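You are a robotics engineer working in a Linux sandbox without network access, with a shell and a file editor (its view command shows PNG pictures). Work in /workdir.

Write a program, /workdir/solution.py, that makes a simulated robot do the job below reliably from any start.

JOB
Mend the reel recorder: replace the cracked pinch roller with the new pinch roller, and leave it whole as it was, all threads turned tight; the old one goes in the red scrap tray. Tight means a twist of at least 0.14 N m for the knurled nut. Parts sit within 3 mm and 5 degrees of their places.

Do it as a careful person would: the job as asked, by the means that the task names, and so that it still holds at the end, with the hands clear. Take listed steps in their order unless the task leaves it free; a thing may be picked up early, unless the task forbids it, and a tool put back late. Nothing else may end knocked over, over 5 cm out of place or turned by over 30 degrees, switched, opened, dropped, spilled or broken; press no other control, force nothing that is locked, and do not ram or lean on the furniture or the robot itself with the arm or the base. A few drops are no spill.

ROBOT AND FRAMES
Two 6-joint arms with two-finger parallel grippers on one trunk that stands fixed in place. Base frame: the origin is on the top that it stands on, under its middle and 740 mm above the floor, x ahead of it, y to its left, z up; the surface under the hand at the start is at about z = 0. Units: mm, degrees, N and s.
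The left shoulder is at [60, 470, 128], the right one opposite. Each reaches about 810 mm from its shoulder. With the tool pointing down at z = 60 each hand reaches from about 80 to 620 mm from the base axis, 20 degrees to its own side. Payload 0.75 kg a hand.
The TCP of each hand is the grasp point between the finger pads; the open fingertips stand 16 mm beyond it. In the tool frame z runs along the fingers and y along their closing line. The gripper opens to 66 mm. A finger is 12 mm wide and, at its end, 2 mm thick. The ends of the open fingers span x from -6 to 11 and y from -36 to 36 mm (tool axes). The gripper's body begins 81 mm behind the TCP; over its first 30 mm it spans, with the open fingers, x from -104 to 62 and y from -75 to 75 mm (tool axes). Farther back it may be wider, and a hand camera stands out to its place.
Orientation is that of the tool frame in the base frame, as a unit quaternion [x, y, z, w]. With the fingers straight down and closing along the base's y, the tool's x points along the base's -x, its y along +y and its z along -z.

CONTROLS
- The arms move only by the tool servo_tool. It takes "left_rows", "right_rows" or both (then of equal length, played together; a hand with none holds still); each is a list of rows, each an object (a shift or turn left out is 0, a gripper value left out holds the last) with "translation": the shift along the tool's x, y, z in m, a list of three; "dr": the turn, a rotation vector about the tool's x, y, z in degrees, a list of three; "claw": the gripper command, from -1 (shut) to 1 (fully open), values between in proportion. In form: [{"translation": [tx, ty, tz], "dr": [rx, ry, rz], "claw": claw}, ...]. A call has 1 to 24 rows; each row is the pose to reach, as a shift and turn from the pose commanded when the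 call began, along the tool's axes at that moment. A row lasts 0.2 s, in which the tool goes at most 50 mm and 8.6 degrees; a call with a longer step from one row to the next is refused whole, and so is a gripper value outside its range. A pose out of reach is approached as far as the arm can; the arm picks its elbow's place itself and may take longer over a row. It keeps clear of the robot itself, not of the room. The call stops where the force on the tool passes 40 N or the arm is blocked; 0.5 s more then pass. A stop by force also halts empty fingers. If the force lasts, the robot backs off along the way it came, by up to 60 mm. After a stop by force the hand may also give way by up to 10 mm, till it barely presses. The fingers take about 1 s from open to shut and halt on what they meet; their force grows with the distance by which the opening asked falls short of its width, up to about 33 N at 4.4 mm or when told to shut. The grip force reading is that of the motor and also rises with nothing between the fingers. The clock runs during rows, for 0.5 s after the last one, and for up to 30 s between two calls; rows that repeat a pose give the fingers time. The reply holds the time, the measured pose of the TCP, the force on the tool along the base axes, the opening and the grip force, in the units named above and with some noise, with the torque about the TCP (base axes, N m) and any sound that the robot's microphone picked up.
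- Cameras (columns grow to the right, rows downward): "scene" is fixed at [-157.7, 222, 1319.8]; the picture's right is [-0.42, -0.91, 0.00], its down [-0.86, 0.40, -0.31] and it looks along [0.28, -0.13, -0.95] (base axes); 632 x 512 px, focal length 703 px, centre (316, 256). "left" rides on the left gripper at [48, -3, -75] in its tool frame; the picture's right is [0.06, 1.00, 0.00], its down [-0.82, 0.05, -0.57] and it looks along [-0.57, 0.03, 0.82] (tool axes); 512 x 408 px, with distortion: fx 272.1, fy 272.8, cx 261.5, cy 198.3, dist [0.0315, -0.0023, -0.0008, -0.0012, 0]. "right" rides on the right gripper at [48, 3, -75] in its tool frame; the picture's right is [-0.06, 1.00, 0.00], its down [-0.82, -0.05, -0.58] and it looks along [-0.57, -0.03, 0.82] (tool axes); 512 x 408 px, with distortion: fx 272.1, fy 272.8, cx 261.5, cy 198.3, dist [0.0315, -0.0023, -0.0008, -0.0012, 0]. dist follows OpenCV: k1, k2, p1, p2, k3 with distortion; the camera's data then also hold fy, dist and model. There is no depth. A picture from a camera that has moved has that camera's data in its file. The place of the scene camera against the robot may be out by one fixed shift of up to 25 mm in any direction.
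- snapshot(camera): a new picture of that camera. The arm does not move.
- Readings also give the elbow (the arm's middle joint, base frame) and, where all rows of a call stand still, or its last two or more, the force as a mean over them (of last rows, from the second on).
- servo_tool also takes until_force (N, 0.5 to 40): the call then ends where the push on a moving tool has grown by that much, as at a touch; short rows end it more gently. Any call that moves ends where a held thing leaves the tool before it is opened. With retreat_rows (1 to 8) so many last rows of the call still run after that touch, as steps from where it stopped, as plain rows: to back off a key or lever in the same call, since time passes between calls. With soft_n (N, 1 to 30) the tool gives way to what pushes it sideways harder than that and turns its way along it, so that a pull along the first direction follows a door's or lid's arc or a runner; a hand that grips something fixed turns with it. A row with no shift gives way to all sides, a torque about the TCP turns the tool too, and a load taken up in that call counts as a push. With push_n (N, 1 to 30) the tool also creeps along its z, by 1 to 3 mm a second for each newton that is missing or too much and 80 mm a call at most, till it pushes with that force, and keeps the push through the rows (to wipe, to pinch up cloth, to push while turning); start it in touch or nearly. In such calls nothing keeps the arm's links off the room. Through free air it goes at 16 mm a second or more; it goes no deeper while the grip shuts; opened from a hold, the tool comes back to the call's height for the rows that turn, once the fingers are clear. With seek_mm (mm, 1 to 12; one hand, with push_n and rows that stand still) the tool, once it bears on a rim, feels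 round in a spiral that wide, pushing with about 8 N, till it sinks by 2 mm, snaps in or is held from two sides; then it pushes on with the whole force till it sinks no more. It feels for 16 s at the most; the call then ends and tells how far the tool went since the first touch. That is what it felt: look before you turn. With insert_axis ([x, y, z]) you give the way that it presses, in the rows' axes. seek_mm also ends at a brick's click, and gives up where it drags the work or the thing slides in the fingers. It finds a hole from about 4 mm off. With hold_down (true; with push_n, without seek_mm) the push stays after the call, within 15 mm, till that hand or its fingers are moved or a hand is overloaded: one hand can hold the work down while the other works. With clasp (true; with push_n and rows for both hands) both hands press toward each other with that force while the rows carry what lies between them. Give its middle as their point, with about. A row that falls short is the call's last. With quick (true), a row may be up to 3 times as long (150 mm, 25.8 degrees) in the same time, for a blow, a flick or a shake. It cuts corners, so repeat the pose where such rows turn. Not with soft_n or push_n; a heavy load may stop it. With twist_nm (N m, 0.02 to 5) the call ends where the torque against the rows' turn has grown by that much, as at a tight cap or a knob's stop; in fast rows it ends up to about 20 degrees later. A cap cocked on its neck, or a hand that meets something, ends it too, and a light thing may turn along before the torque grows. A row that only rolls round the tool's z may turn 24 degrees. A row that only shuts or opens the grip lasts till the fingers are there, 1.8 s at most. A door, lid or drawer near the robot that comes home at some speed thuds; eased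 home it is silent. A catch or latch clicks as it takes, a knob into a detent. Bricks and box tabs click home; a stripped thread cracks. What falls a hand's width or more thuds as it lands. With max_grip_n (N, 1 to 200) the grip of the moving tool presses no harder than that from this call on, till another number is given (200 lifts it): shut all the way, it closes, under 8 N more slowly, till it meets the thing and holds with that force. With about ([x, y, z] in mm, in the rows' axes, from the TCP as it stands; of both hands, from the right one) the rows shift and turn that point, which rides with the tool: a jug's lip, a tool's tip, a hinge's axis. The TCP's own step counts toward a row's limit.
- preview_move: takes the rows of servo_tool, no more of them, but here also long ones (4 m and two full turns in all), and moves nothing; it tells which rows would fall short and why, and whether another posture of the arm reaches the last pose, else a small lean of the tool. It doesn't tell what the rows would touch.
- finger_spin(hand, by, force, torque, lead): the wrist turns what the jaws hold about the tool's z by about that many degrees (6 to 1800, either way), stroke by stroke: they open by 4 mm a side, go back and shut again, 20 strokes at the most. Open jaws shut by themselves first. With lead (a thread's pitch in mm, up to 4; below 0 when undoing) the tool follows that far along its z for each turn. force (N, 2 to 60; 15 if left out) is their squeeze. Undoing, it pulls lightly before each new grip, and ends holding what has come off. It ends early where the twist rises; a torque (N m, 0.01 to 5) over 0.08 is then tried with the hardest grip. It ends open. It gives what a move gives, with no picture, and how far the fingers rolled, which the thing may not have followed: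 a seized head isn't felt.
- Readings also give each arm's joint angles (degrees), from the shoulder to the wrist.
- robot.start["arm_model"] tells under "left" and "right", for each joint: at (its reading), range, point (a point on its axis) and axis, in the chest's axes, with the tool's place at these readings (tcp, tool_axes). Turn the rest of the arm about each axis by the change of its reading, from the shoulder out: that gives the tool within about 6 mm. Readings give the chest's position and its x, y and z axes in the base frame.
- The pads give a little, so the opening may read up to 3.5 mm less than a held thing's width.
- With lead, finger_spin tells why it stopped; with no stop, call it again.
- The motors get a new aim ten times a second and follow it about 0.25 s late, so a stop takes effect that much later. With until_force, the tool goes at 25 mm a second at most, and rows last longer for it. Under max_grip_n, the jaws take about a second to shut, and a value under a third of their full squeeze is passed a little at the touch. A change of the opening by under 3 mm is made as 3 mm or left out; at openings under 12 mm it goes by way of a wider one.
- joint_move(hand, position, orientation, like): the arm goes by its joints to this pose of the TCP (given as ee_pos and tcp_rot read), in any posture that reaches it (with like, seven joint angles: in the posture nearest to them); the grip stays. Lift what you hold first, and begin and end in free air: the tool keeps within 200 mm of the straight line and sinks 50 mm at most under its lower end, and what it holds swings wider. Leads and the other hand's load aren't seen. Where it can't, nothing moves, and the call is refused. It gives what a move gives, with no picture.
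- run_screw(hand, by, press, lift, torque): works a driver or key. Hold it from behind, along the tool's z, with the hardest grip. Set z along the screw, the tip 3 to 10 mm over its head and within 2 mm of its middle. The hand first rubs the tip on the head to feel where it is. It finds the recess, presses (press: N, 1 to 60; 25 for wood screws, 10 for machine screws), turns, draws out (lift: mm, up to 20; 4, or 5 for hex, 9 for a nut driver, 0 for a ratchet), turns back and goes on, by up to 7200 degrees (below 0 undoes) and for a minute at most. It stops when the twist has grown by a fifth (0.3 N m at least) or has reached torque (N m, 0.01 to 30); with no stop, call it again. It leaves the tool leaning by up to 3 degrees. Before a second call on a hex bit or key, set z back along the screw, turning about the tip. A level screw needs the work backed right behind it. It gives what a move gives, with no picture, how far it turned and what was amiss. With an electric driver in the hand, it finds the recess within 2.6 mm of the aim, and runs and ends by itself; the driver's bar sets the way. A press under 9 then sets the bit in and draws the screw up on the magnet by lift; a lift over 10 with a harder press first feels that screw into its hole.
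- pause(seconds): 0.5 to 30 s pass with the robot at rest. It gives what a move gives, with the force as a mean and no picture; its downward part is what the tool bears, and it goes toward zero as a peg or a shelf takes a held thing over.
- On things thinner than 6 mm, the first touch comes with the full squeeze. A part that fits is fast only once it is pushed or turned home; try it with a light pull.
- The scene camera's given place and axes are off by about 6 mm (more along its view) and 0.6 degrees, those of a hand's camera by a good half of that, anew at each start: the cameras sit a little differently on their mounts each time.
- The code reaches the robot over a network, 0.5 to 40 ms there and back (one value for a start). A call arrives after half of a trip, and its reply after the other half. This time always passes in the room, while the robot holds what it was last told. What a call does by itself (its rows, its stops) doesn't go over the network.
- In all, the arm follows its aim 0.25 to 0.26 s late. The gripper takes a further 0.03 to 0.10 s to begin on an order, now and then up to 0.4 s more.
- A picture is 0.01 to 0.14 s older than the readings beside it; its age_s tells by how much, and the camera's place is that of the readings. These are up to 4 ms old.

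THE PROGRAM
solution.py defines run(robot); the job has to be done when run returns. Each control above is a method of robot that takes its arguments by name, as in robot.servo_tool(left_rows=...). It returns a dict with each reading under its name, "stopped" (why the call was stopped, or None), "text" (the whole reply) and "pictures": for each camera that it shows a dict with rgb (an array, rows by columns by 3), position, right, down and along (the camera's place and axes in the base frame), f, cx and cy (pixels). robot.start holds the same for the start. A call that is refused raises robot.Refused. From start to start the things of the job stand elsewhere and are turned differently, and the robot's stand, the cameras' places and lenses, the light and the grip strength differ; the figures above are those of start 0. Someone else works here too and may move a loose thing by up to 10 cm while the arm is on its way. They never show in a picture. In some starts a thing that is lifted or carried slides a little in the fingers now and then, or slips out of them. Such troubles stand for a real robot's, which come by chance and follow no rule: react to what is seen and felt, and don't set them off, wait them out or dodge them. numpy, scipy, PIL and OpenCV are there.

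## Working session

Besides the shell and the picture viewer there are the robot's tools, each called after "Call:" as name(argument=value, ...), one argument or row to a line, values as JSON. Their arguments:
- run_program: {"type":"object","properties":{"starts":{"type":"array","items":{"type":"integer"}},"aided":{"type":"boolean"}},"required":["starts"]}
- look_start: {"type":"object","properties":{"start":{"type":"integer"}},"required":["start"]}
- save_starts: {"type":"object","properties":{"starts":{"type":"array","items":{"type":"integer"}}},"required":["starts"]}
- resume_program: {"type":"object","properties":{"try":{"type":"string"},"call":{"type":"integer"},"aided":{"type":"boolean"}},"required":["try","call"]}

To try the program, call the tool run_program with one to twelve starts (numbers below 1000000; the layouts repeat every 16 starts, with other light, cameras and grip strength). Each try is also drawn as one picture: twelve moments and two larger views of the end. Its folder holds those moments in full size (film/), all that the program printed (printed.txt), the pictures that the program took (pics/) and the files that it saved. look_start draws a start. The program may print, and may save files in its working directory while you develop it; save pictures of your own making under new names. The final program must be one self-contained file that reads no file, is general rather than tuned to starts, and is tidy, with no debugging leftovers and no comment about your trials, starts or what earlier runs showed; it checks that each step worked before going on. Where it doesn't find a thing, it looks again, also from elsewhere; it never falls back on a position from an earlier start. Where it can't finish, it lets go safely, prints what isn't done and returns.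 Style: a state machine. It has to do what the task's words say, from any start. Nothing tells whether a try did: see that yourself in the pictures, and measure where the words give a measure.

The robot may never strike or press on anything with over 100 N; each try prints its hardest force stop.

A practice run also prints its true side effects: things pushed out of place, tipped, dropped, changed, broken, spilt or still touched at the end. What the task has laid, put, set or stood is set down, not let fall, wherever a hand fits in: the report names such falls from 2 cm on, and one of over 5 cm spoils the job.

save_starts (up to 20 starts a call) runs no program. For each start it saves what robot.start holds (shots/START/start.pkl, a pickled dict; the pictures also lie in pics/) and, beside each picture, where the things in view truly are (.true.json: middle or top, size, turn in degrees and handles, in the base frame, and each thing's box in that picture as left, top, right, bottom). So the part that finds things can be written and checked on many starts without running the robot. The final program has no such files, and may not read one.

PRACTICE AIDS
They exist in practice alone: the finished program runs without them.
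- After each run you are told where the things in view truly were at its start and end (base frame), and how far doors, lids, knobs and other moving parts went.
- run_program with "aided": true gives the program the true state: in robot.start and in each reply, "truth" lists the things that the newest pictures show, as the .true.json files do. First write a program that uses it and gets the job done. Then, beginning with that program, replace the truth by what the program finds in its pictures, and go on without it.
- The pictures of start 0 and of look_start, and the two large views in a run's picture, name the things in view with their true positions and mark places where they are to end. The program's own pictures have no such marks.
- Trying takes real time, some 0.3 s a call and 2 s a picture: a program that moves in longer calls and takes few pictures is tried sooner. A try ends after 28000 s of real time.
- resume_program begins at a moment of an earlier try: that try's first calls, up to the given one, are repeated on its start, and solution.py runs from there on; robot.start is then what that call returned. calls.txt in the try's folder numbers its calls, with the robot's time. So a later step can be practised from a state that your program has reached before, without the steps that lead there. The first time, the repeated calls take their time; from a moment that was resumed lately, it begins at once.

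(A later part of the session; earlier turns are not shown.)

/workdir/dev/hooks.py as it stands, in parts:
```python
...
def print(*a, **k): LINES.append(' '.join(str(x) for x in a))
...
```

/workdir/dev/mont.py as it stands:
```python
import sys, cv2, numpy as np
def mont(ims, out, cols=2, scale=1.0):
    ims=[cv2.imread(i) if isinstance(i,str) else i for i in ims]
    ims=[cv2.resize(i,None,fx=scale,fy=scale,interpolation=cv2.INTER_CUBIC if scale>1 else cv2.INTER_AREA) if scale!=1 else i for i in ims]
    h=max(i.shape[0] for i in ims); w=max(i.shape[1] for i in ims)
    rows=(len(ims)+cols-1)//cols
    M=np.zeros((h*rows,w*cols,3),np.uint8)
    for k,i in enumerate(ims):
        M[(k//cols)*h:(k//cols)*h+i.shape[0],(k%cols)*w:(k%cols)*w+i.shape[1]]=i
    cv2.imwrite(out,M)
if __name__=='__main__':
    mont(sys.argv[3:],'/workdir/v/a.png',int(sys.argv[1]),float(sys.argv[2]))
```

```bash
cd /workdir/dev && cat src/70_job.py src/20_shapes.py x6.py x5.py; sed -n 1,128p src/10_geometry.py | grep -A8 "^def tips_at\|^def hand_down\|^def frame\|^def lean_of"
```

```text
# ---------------------------------------------------------------- the job

class State(Enum):
    SURVEY = "find the recorder, the new roller and the scrap tray"
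    REMOVE_COVER = "take off the head cover"
    REMOVE_NUT = "unscrew the knurled nut"
    REMOVE_WASHER = "lift off the dust washer"
    SCRAP_ROLLER = "put the cracked roller in the scrap tray"
    FIT_ROLLER = "fit the new roller"
    FIT_WASHER = "put the dust washer back"
    START_NUT = "put the knurled nut back"
    TIGHTEN_NUT = "turn the knurled nut tight"
    FIT_COVER = "snap the head cover home"
    CHECK = "check that the cracked roller lies in the tray"
    DONE = "withdraw"


class Job:
    """The state machine. Each step works from the bench as it is found, so it can be repeated after a mishap."""

    PATIENCE = 5
    TIGHT, HOME = 0.18, 0.27  # N m over the twist of free running

    def __init__(self, robot):
        self.robot = robot
        self.bench = Bench()
        self.hands = Hands(robot, self.bench)
        self.state = State.SURVEY
        self.failures = Counter()
        self.steps = {
            State.SURVEY: self.survey,
            State.REMOVE_COVER: self.remove_cover,
            State.REMOVE_NUT: self.remove_nut,
            State.REMOVE_WASHER: self.remove_washer,
            State.SCRAP_ROLLER: self.scrap_roller,
            State.FIT_ROLLER: self.fit_roller,
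            State.FIT_WASHER: self.fit_washer,
            State.START_NUT: self.start_nut,
            State.TIGHTEN_NUT: self.tighten_nut,
            State.FIT_COVER: self.fit_cover,
            State.CHECK: self.check,
        }

    def run(self):
        while self.state is not State.DONE:
            try:
                self.state = self.steps[self.state]()
            except Exception as trouble:
                print(f"Trouble in the step '{self.state.value}': {trouble}.")
                self.failures[self.state] += 1
                self.attempt(self.recover)
                if self.failures[self.state] >= self.PATIENCE:
                    break
        self.withdraw()

    def attempt(self, action):
        try:
            action()
        except Exception as trouble:
            print(f"Further trouble: {trouble}.")

    # --- the steps

    def survey(self):
        bench, hands = self.bench, self.hands
        for arm in hands.arms:
            arm.resume_command()
        hands.locate_recorder()
        hands.use(hands.arms[1])
        hands.search(bench.new)
        hands.use(hands.arms[0])
        hands.search(bench.tray)
        return State.REMOVE_COVER

    def remove_cover(self):
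        self.hands.put_aside(self.bench.cover, 230, 100)
        return State.REMOVE_NUT

    def remove_nut(self):
        self.hands.put_aside(self.bench.nut, 190, 35)
        return State.REMOVE_WASHER

    def remove_washer(self):
        self.hands.put_aside(self.bench.washer, 250, 35)
        return State.SCRAP_ROLLER

    def scrap_roller(self):
        hands, tray, roller = self.hands, self.bench.tray, self.bench.cracked
        for _ in range(4):
            if not tray.known:
                hands.search(tray)
            hands.take(roller, tray.middle + [0, 0, 15])
            hands.travel(roller.hand_for(tray.middle + [0, 0, 50], 90))
            if hands.finds(tray, 12):
                hands.set_down(tray.middle)
                if tray.holds(roller):
                    return State.CHECK if self.bench.cover.mounted else State.FIT_ROLLER
        raise Trouble("the cracked roller is not in the tray")

    def fit_disc(self, part):
        self.hands.take(part, part.over_seat)
        self.hands.bring_home(part, part.seat[2], 90, slack=9)
        self.hands.leave_on_seat()
        if not part.seated:
            raise Trouble(f"the {part.name} is not down on its seat")

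    def fit_roller(self):
        self.fit_disc(self.bench.new)
        return State.FIT_WASHER

    def fit_washer(self):
        self.fit_disc(self.bench.washer)
        return State.START_NUT

    def start_nut(self):
        """Gives the nut its first half turn; the fingers keep hold until a light pull shows that it has caught."""
        hands, nut = self.hands, self.bench.nut
        for _ in range(4):
            hands.take(nut, nut.over_seat)
            arm = hands.arm
            hands.bring_home(nut, THREAD_START, arm.headings[-1])
            arm.press(2)
            arm.roll(np.ptp(arm.headings), PITCH / 2, twist_nm=0.12, may_stop=True)
            if not hands.pull([4, 4]):
                return State.TIGHTEN_NUT
        raise Trouble("the nut does not catch on its thread")

    def tighten_nut(self):
        hands, nut = self.hands, self.bench.nut
        if not nut.holder:
            hands.search(nut)
            if not (nut.known and nut.mounted and hands.reach_for(nut)):
                return State.START_NUT
        arm, running, bindings = hands.arm, [0.06], 0
        for _ in range(30):
            hands.regrip_nut(arm.headings[-1], 22)
            if arm.roll(np.ptp(arm.headings), PITCH / 2, twist_nm=0.12, may_stop=True):
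                running.append(arm.twist)
                continue
            hands.regrip_nut(arm.headings.mean(), nut.squeeze)
            if nut.place[2] > NUT_SEAT + 1.5:
                bindings += 1
                if bindings == 3:
                    self.state = State.START_NUT
                    raise Trouble("the nut binds before it is down")
            elif self.wrench(np.median(running)):
                hands.after_touching()
                hands.leave_on_seat()
                if nut.seated:
                    return State.FIT_COVER
                break
        raise Trouble("the nut does not come tight on its seat")

    def wrench(self, friction):
        """Eases the nut through the stiff end of its thread; tells whether the twist has shown it tight."""
        arm, stiff = self.hands.arm, []
        for _ in range(44):
            arm.roll(0.6 if stiff else 1.2, hold=2)
            twist = arm.twist - friction
            if twist >= self.TIGHT:
                stiff.append(twist)
            if len(stiff) == 14 or twist >= self.HOME:
                break
        if len(stiff) < 4 and twist < self.HOME:
            return False
        print(f"The knurled nut is turned tight, with {max(stiff):.2f} N m.")
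        return True

    def fit_cover(self):
        hands, cover = self.hands, self.bench.cover
        hands.take(cover, cover.over_seat)
        arm = hands.arm
        hands.bring_home(cover, cover.seat[2] + 1, cover.usual_heading(arm))

        def snapped():
            return arm.heard.rfind("snap") > arm.heard.rfind("pop")

        for force in range(4, 37, 4):
            if snapped() or not arm.press(force, hold=3, may_stop=True):
                break
        hands.after_touching()
        hands.leave_on_seat()
        if not (snapped() and cover.seated):
            raise Trouble("the head cover has not snapped home")
        return State.CHECK

    def check(self):
        tray, roller = self.bench.tray, self.bench.cracked
        self.hands.search(tray)
        self.hands.search(roller)
        return State.DONE if tray.holds(roller) else State.SCRAP_ROLLER

    # --- mishaps and the end

    def recover(self):
        """Frees the hand of a part that is lost or fast on the recorder, and draws it up."""
        hands, arm = self.hands, self.hands.arm
        part = arm.part
        if part and (part.mounted or not part.fills(arm.opening)):
            hands.let_go()
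            part.known = False
        hands.after_touching()
        arm.move(raised(arm.tool(), np.clip(165 - arm.tool()[2, 3], 40, 150)), 50, free=False)
        if not arm.knows_recorder and self.state is not State.SURVEY:
            hands.follow_recorder()

    def withdraw(self):
        hands = self.hands
        if hands.arm.part:
            self.attempt(lambda: hands.put_aside(hands.arm.part, 200, 40))
        self.attempt(hands.park)
        left = [state.value for state in list(State)[list(State).index(self.state):-1]]
        print("Not done: " + "; ".join(left) + "." if left else "The recorder is mended.")


def run(robot):
    Job(robot).run()

# ---------------------------------------------------------------- shapes of the things
# All work is planned in the recorder's frame: origin on the table under its middle,
# x along its front edge to the right, y from its front edge to its back, z up.

BOARD_TOP = 12.0
DECK_TOP = 66.0
POST = np.array([23.95, -45.9])
POST_TOP = 104.0
ROLLER_SEAT, WASHER_SEAT, NUT_SEAT = 74.0, 87.0, 95.6
THREAD_START = 101.7
PITCH = 1.0
COVER_SEAT = np.array([0.0, -42.95, DECK_TOP])
TRAY_FLOOR, TRAY_RIM = 16.0, 32.0
PLATE_TOP = 70.3
LEAFLET_FOOT = 160.0
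FINGERTIP = 16.0
FULL_OPENING = 66.0

REELS = ((-63.9, 36.95, 100.0), (63.9, 36.95, 20.0))
REEL_TOP = 78.4
LEVELS = (BOARD_TOP, 0.0, DECK_TOP, TRAY_FLOOR, PLATE_TOP, REEL_TOP)  # the heights on which a part may lie
DECK_EDGES = np.concatenate([rectangle(-122, 122, -92.05, 92.05, DECK_TOP, -1, 4),
                             rectangle(-112.3, -70.5, -76.4, -43.1, DECK_TOP, -1, 3.5)])
PLATE_EDGES = np.concatenate([rectangle(-55.2, 55.2, -62.05, -23.85, z, 1, 2.5) for z in (PLATE_TOP, DECK_TOP)])
REEL_EDGES = np.concatenate(
    [circle((x, y, REEL_TOP), 52.0, -1, 60) for x, y, _ in REELS]
    + [circle((x + 30.95 * np.cos(angle), y + 30.95 * np.sin(angle), REEL_TOP), 14.75, 1, 24)
       for x, y, first in REELS for angle in np.radians(first + np.array([0, 120, 240]))])
REEL_BODIES = [cylinder(x, y, 54, DECK_TOP, REEL_TOP) for x, y, _ in REELS]
PLATE_BODIES = [box(-49, -14, -44, -28, 70, 83), cylinder(24, -30, 3.5, 70, 90)]
COVER_STRIPE = rectangle(-50.05, 50.05, -4.1, 4.1, 47.5, -1, 3)
COVER_BODY = box(-59.5, 59.5, -23.5, 23.5, 0, 48)

# Blocks are rounded rectangles seen from above: (x, y, half length, half width, rounding, top).
BOARD_BLOCK = (0, 18, 300, 125, 0, BOARD_TOP)
RECORDER_BLOCKS = ([(0, 0, 128, 98, 0, DECK_TOP), (0, -43, 55.2, 19.1, 0, PLATE_TOP), (-31.5, -36, 17.5, 8, 0, 83),
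                    (24, -30, 0, 0, 3, 90), (*POST, 0, 0, 3, POST_TOP)]
                   + [(x, y, 0, 0, radius, top) for x, y, _ in REELS for radius, top in ((52, REEL_TOP), (9, 87))])
TRAY_BLOCKS = [(0, 0, 50, 40, 0, TRAY_FLOOR), (48, 0, 2, 40, 0, TRAY_RIM), (-48, 0, 2, 40, 0, TRAY_RIM),
               (0, 38, 50, 2, 0, TRAY_RIM), (0, -38, 50, 2, 0, TRAY_RIM)]

# Silhouette lines of a finger in tool axes, with y counted outward from its pad.
FINGER_BACK = np.array([(8.08, 2.13, 16.0), (14.07, 15.19, -14.0)])
FINGER_END = np.array([(5.5, 0.03, 17.6), (-1.0, 0.03, 15.9)])
FINGER_FRONT = np.array([(-2.8, 0.23, 14.0), (-12.95, 3.06, -14.0)])


def finger_edges(opening):
    edges = []
    for side in (-1, 1):
        for line, brighter, count in ((FINGER_BACK, (0, 0, 1), 18), (FINGER_END, (0, -side, 0), 6),
                                      (FINGER_FRONT, (0, -side, 0), 18)):
            start, end = (line + [0, opening / 2, 0]) * [1, side, 1]
            edges.append(segment(start, end, brighter, count))
    return np.concatenate(edges)


def finger_bodies(opening):
    """Convex pieces, in tool axes, that hide what lies behind the fingers."""
    blade = np.array([(8.1, 0, 16.3), (8.1, 2.1, 16.3), (-2.1, 0, 16.3), (19, 26, -39), (19, 5, -39),
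                      (-27, 7, -53), (-27, 50, -53)])
    carriage = box(-27, 24, 14, 90, -60, -38.5)
    return [(piece + [0, opening / 2, 0]) * [1, side, 1] for side in (-1, 1) for piece in (blade, carriage)]


def hand_points(opening):
    """Points, in tool axes, that cover the underside of the hand."""
    finger = [(x, opening / 2 + y, FINGERTIP - rise) for rise in range(0, 55, 6)
              for x in np.linspace(-2 - 0.36 * rise, 8 + 0.22 * rise, 3) for y in (0, 2 + 0.44 * rise)]
    finger += [(x, opening / 2 + y, -39) for x in (-27, -10, 7, 24) for y in (14, 28, 42)]
    body = [(x, y, -81) for x in np.linspace(-104, 62, 12) for y in np.linspace(0, 75, 6)]
    camera = [(x, y, -60) for x in (40, 58, 76) for y in (0, 12, 24)]
    half = np.array(finger + body + camera)
    return np.concatenate([half, half * [1, -1, 1]])


# dev: drop the cover on its way, again and again, and keep pictures of where it lands
DETAIL = False
CH = dict(rng=None, armed=False, travel=False)
_travel = Hands.travel
def travel(self, goal):
    CH['travel'] = True
    try: return _travel(self, goal)
    finally: CH['travel'] = False
Hands.travel = travel
_send = Arm.send
def send(self, poses, *a, **k):
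    rng = CH['rng']
    if self.part and CH['travel'] and CH['armed'] and len(poses) > 7:
        CH['armed'] = False
        part = self.part; n = rng.integers(1, len(poses) - 3)
        _send(self, poses[:n]); at = part.place
        _send(self, poses[n:n + 2], opening=min(part.width + 8, 66))
        _send(self, [self.command], opening=66)
        print(f'DROP #{self.robot.n} {part.name} from {at}')
        self.opening = 0
        raise Trouble('dropped on purpose')
    return _send(self, poses, *a, **k)
Arm.send = send
_way = Bench.way_to_right
def way(self, arm, fallen):
    t0 = time.process_time(); g, roll, goal = _way(self, arm, fallen)
    print(f'  #{arm.robot.n} plan {arm.side[0]} roll {roll} grasp lean {lean_of(g):.0f} head {arm.heading(g):.0f} goal {goal[:3, 3]} lean {lean_of(goal):.0f} dir {np.degrees(np.arctan2(-goal[1, 2], -goal[0, 2])):.0f} cpu {time.process_time() - t0:.0f}')
    return g, roll, goal
Bench.way_to_right = way
_ff = FallenCover.find
def ff(self, *a):
    ok = _ff(self, *a)
    if len(self.views) > 2:
        t = true_of(self.name); mid = (self.pose @ self.MIDDLE)[:3, 3]
        print(f'  #{JOB[0].robot.n} box {ok} {getattr(self, "score", 0):.1f} at {mid} ang {Rotation.from_matrix(self.pose[:3, :3]).as_euler("xyz", degrees=True)} true {t}')
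    return ok
FallenCover.find = ff
_lg = Hands.let_go
def lg(self):
    arm = self.arm
    if isinstance(arm.part, FallenCover): print(f'  #{arm.robot.n} release lean {lean_of(arm.tool()):.1f} low {carry(arm.tool() @ arm.part.held @ arm.part.MIDDLE, arm.part.CORNERS)[:, 2].min():.1f} q {arm.angles}')
    _lg(self)
Hands.let_go = lg
def drops(job):
    hands, cover = job.hands, job.bench.cover
    CH['rng'] = np.random.default_rng(int(abs(job.robot.start['left_ee_pos'][0] * 1000 + job.robot.start['pictures']['scene']['rgb'].sum())))
    job.survey(); job.state = State.REMOVE_COVER
    hands.take(cover, cover.over_seat)
    for k in range(DROPS):
        arm = hands.arm
        spot = job.bench.free_spot(cover, [arm], (230 * arm.sign, 100))
        ends = [cover.hand_for(np.add(spot, (0, 0, 22)), cover.usual_heading(arm)), cover.hand_for((*cover.seat[:2], cover.clear_level), cover.usual_heading(arm))]
        if k % 2 == 0: ends = ends[::-1]
        hands.travel(ends[0]); hands.check_hold(); CH['armed'] = True
        try: hands.travel(ends[1])
        except Trouble: pass
        job.recover(); n0, t0 = job.robot.n, job.robot.t; ckpt(job); n1 = len(LINES); troubles = 0
        while not cover.holder and troubles < 3:
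            try: hands.take(cover, cover.over_seat)
            except Trouble as e: print('Trouble', e); troubles += 1; job.attempt(job.recover)
        rolls = [l.split('roll ')[1].split()[0] for l in LINES[n1:] if ' plan ' in l][1::2]
        builtins.print(f'drop {k} #{n0}-{job.robot.n} {job.robot.t - t0:.0f}s rolls {rolls} troubles {troubles} held {bool(cover.holder)}')
        if not cover.holder: return
    job.fit_cover(); builtins.print('home')
DROPS = 3
Job.run = drops

# dev: drop the cover on its way, again and again, and keep pictures of where it lands
DETAIL = False
CH = dict(rng=None, armed=False, travel=False)
_travel = Hands.travel
def travel(self, goal):
    CH['travel'] = True
    try: return _travel(self, goal)
    finally: CH['travel'] = False
Hands.travel = travel
_send = Arm.send
def send(self, poses, *a, **k):
    rng = CH['rng']
    if self.part and CH['travel'] and CH['armed'] and len(poses) > 7:
        CH['armed'] = False
        part = self.part; n = rng.integers(1, len(poses) - 3)
        _send(self, poses[:n]); at = part.place
        _send(self, poses[n:n + 2], opening=min(part.width + 8, 66))
        _send(self, [self.command], opening=66)
        print(f'DROP #{self.robot.n} {part.name} from {at}')
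        self.opening = 0
        raise Trouble('dropped on purpose')
    return _send(self, poses, *a, **k)
Arm.send = send
def drops(job):
    hands, cover = job.hands, job.bench.cover
    CH['rng'] = np.random.default_rng(int(abs(job.robot.start['left_ee_pos'][0] * 1000 + job.robot.start['pictures']['scene']['rgb'].sum())))
    job.survey(); job.state = State.REMOVE_COVER
    for k in range(DROPS):
        hands.take(cover, cover.over_seat)
        arm = hands.arm
        spot = job.bench.free_spot(cover, [arm], (230 * arm.sign, 100))
        ends = [cover.hand_for(np.add(spot, (0, 0, 22)), cover.usual_heading(arm)), cover.hand_for((*cover.seat[:2], cover.clear_level), cover.usual_heading(arm))]
        if k % 2 == 0: ends = ends[::-1]
        hands.travel(ends[0]); hands.check_hold(); CH['armed'] = True
        try: hands.travel(ends[1])
        except Trouble: pass
        part = arm.part; part.leave_hand(); part.known = part.mounted = False; arm.read(arm.reply)
        arm.move(raised(arm.tool(), 50), 50, free=False)
        ckpt(job); n0 = job.robot.n
        last = cover.pose[:2, 3].copy()
        for dx, dy, sw in VIEWS:
            hands.travel(tips_at((last[0] + dx, min(last[1], 100) - 30 + dy, 175), 90 + sw)); hands.look()
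        T = [t for t in job.robot.truth or [] if t['name'] == 'head cover']
        builtins.print(f'drop {k} ckpt {n0} looks to {job.robot.n} last {last} true {true_of("head cover")}', T[0].get('size') if T else '')
        if VIEWS and (true_of('head cover') is None or (true_of('head cover')[1] or 0) > 12): break
DROPS, VIEWS = 5, ((0, 0, 0), (40, 0, 35), (-40, 0, -35), (0, -60, 0))
Job.run = drops
def frame(place=(0, 0, 0), axes=np.eye(3)):
    pose = np.eye(4)
    pose[:3, :3], pose[:3, 3] = axes, place
    return pose


def carry(pose, points):
    """Points of the frame `pose`, or of each of a stack of such, expressed in the parent frame."""
    shift = pose[:3, 3] if pose.ndim == 2 else pose[:, None, :3, 3]
--
def hand_down(place, heading):
    """Tool pose with the fingers straight down and the hand camera facing `heading`."""
    return frame(place, turn([0, 0, heading]) @ np.diag([-1.0, 1.0, -1.0]))


def tips_at(place, heading, lean=0.0):
    """Tool pose with the fingertips at a place; a positive lean lifts the side of the hand camera."""
    return hand_down(place, heading) @ frame(axes=turn([0, lean, 0])) @ frame((0, 0, -FINGERTIP))


def raised(pose, rise):
    return nudged(pose, np.array([0, 0, rise, 0, 0, 0]))


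--
def lean_of(pose):
    return np.degrees(np.arccos(min(abs(pose[2, 2]), 1.0)))


def wrapped(angle, period=360):
    return (angle + period / 2) % period - period / 2


def apart(a, b):
```

```bash
cd /workdir
cat > solution.py <<'EOF'
import numpy as np
from scipy.spatial.transform import Rotation
def run(robot):
    R = Rotation.from_quat(robot.start["right_tcp_rot"]).as_matrix()
    back = -R[:, 2] * (1, 1, 0); back /= np.linalg.norm(back); back = R.T @ back
    print(np.degrees(np.arccos(-R[2, 2])), robot.start["right_ee_pos"], robot.start["right_opening"])
    def rows(claw=None, t=(0,0,0), n=1):
        r=[{"translation":[float(x*(k+1)/n/1000) for x in t],"dr":[0,0,0]} for k in range(n)]
        if claw is not None: r[0]["claw"]=claw
        return r
    robot.servo_tool(right_rows=rows(58/33-1)); robot.snapshot(camera="right")
    for k in range(5):
        r = robot.servo_tool(right_rows=rows(None, back * 10, 2)); robot.snapshot(camera="right")
        print(r["right_ee_pos"])
EOF
cp solution.py /tmp/x8.py
```

```text
(no output)
```

Call:
resume_program(
  try="044_start11",
  call=100,
  aided=true,
)

```text
start 11: the program ran to its end; ended at 157 s after 12 calls; force stops 0; side effects: tr cover is still touched; picture: runs/046_start11/film.png
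truly, at the start (base frame, mm): reel recorder middle [293.0, -26.0, 58.0], turned -96.0 degrees; new pinch roller middle [257.0, 169.0, 19.0], turned -96.0 degrees; head cover middle [250.0, -22.0, 90.0], turned -96.0 degrees; red scrap tray top [226.0, -240.0, 16.0], turned -96.0 degrees; red scrap tray middle [226.0, -240.0, 22.0], turned -96.0 degrees; recorder project board middle [311.0, -28.0, 6.0], turned -96.0 degrees; recorder leaflet middle [588.0, 28.0, 133.0], turned -89.0 degrees
truly, at the end (base frame, mm): reel recorder middle [293.0, -26.0, 58.0], turned -96.0 degrees; new pinch roller middle [257.0, 169.0, 19.0], turned -96.0 degrees; knurled nut middle [244.0, -45.0, 101.0], turned -96.0 degrees; head cover middle [342.0, -273.0, 41.0], turned 172.0 degrees; cracked pinch roller middle [245.0, -45.0, 81.0], turned -96.0 degrees; red scrap tray top [226.0, -240.0, 16.0], turned -96.0 degrees; red scrap tray middle [226.0, -240.0, 22.0], turned -96.0 degrees; recorder project board middle [311.0, -28.0, 6.0], turned -96.0 degrees; orange t-shirt middle [470.0, 494.0, 39.0], its own corners (two of the hem, then the upper outer ends) [[465.0, 413.0, 6.0], [447.0, 489.0, 5.0], [568.0, 510.0, 5.0], [397.0, 433.0, 7.0]], the middle of its top edge [523.0, 586.0, 6.0], 17% lying open; wash tub middle [480.0, 485.0, 43.0], turned -90.0 degrees; recorder leaflet middle [588.0, 28.0, 133.0], turned -89.0 degrees
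61.68917346125028 [362.1, -250.4, 59.5] 44.4
[364.2, -258.1, 58.8]
[361.5, -267.6, 57.8]
[359.7, -277.9, 57.5]
[357.9, -287.4, 59.0]
[354.7, -297.3, 58.5]
```

```bash
cd /workdir && cp dev/final_042.py solution.py; cd runs/046_start11/pics && ls; python3 /workdir/dev/mont.py 3 0.8 $(ls *_right.png | tail -6)
```

```text
125_right.json
125_right.png
127_right.json
127_right.png
129_right.json
129_right.png
131_right.json
131_right.png
133_right.json
133_right.png
135_right.json
135_right.png
```

View /workdir/v/a.png

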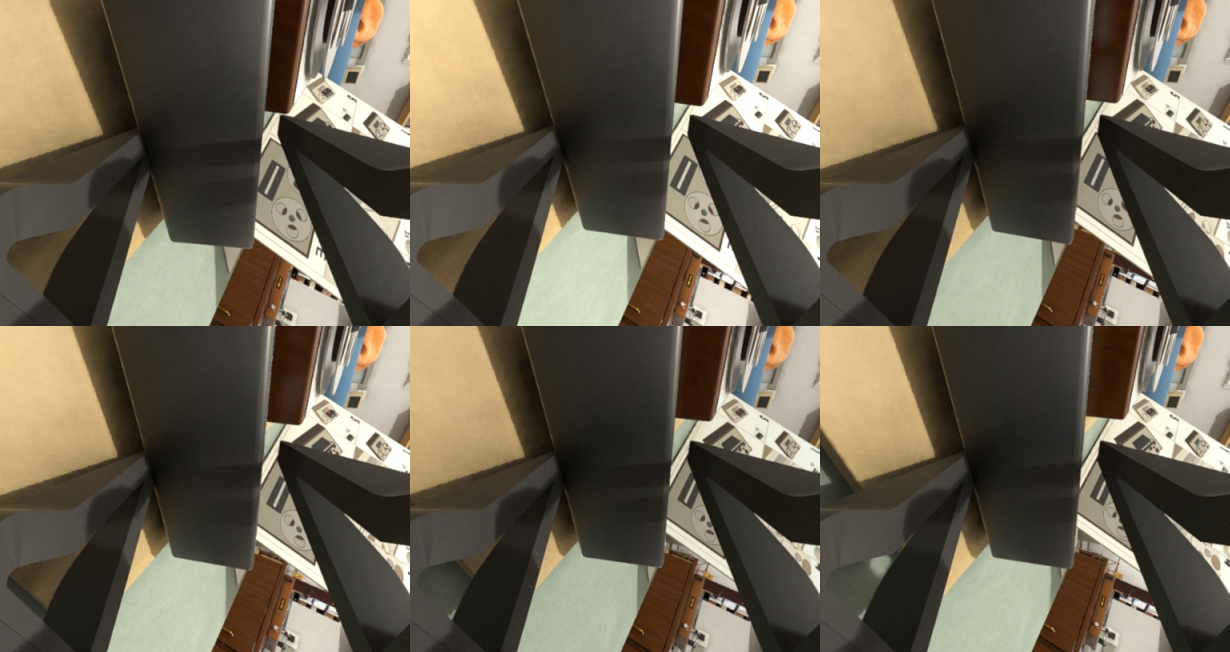

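```bash
cd /workdir
cat > solution.py <<'EOF'
import numpy as np
from scipy.spatial.transform import Rotation
def run(robot):
    R = Rotation.from_quat(robot.start["right_tcp_rot"]).as_matrix()
    side = -np.sign(R[2, 1])
    sense = max((-1, 1), key=lambda s: -(R @ Rotation.from_rotvec([s * .1, 0, 0]).as_matrix())[2, 2])
    robot.servo_tool(right_rows=[{"claw": 1.0}]); robot.snapshot(camera="right")
    for k in range(4):
        r = robot.servo_tool(right_rows=[{"dr": [float(sense * 4.5 * (j + 1)), 0, 0]} for j in range(3)], about=[0, float(33 * side), 16]); robot.snapshot(camera="right")
        print(r["right_ee_pos"], r["stopped"], [t for t in r["truth"] if t["name"] == "head cover"][:1])
    r = robot.servo_tool(right_rows=[{"translation": [0, 0, -0.01 * (j + 1)]} for j in range(7)]); robot.snapshot(camera="right")
EOF
cp solution.py /tmp/x9.py
```

```text
(no output)
```

Call:
resume_program(
  try="044_start11",
  call=100,
  aided=true,
)

```text
start 11: the program ran to its end; ended at 159 s after 12 calls; force stops 0; side effects: none; picture: runs/047_start11/film.png
truly, at the start (base frame, mm): reel recorder middle [293.0, -26.0, 58.0], turned -96.0 degrees; new pinch roller middle [257.0, 169.0, 19.0], turned -96.0 degrees; head cover middle [250.0, -22.0, 90.0], turned -96.0 degrees; red scrap tray top [226.0, -240.0, 16.0], turned -96.0 degrees; red scrap tray middle [226.0, -240.0, 22.0], turned -96.0 degrees; recorder project board middle [311.0, -28.0, 6.0], turned -96.0 degrees; recorder leaflet middle [588.0, 28.0, 133.0], turned -89.0 degrees
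truly, at the end (base frame, mm): reel recorder middle [293.0, -26.0, 58.0], turned -96.0 degrees; new pinch roller middle [257.0, 169.0, 19.0], turned -96.0 degrees; knurled nut middle [244.0, -45.0, 101.0], turned -96.0 degrees; head cover middle [351.0, -241.0, 36.0], turned 174.0 degrees; cracked pinch roller middle [245.0, -45.0, 81.0], turned -96.0 degrees; red scrap tray top [226.0, -240.0, 16.0], turned -96.0 degrees; red scrap tray middle [226.0, -240.0, 22.0], turned -96.0 degrees; recorder project board middle [311.0, -28.0, 6.0], turned -96.0 degrees; recorder leaflet middle [588.0, 28.0, 133.0], turned -89.0 degrees; orange t-shirt middle [470.0, 494.0, 39.0], its own corners (two of the hem, then the upper outer ends) [[465.0, 413.0, 6.0], [447.0, 489.0, 5.0], [568.0, 510.0, 5.0], [397.0, 433.0, 7.0]], the middle of its top edge [523.0, 586.0, 6.0], 17% lying open; wash tub middle [480.0, 485.0, 43.0], turned -90.0 degrees
[361.1, -241.3, 54.3] None [{'name': 'head cover', 'centre': [350.0, -233.0, 41.0], 'size': [117.0, 45.0, 47.0], 'yaw': 172.0, 'tilt': 18, 'foot_top_z': [12.0, 70.0]}]
[364.3, -236.5, 51.2] None [{'name': 'head cover', 'centre': [351.0, -232.0, 42.0], 'size': [117.0, 45.0, 47.0], 'yaw': 173.0, 'tilt': 20, 'foot_top_z': [12.0, 71.0]}]
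[368.2, -229.8, 53.2] None [{'name': 'head cover', 'centre': [353.0, -226.0, 44.0], 'size': [117.0, 45.0, 47.0], 'yaw': 173.0, 'tilt': 31, 'foot_top_z': [12.0, 75.0]}]
[369.3, -224.3, 47.4] None [{'name': 'head cover', 'centre': [353.0, -223.0, 44.0], 'size': [117.0, 45.0, 47.0], 'yaw': 174.0, 'tilt': 36, 'foot_top_z': [12.0, 76.0]}]
```

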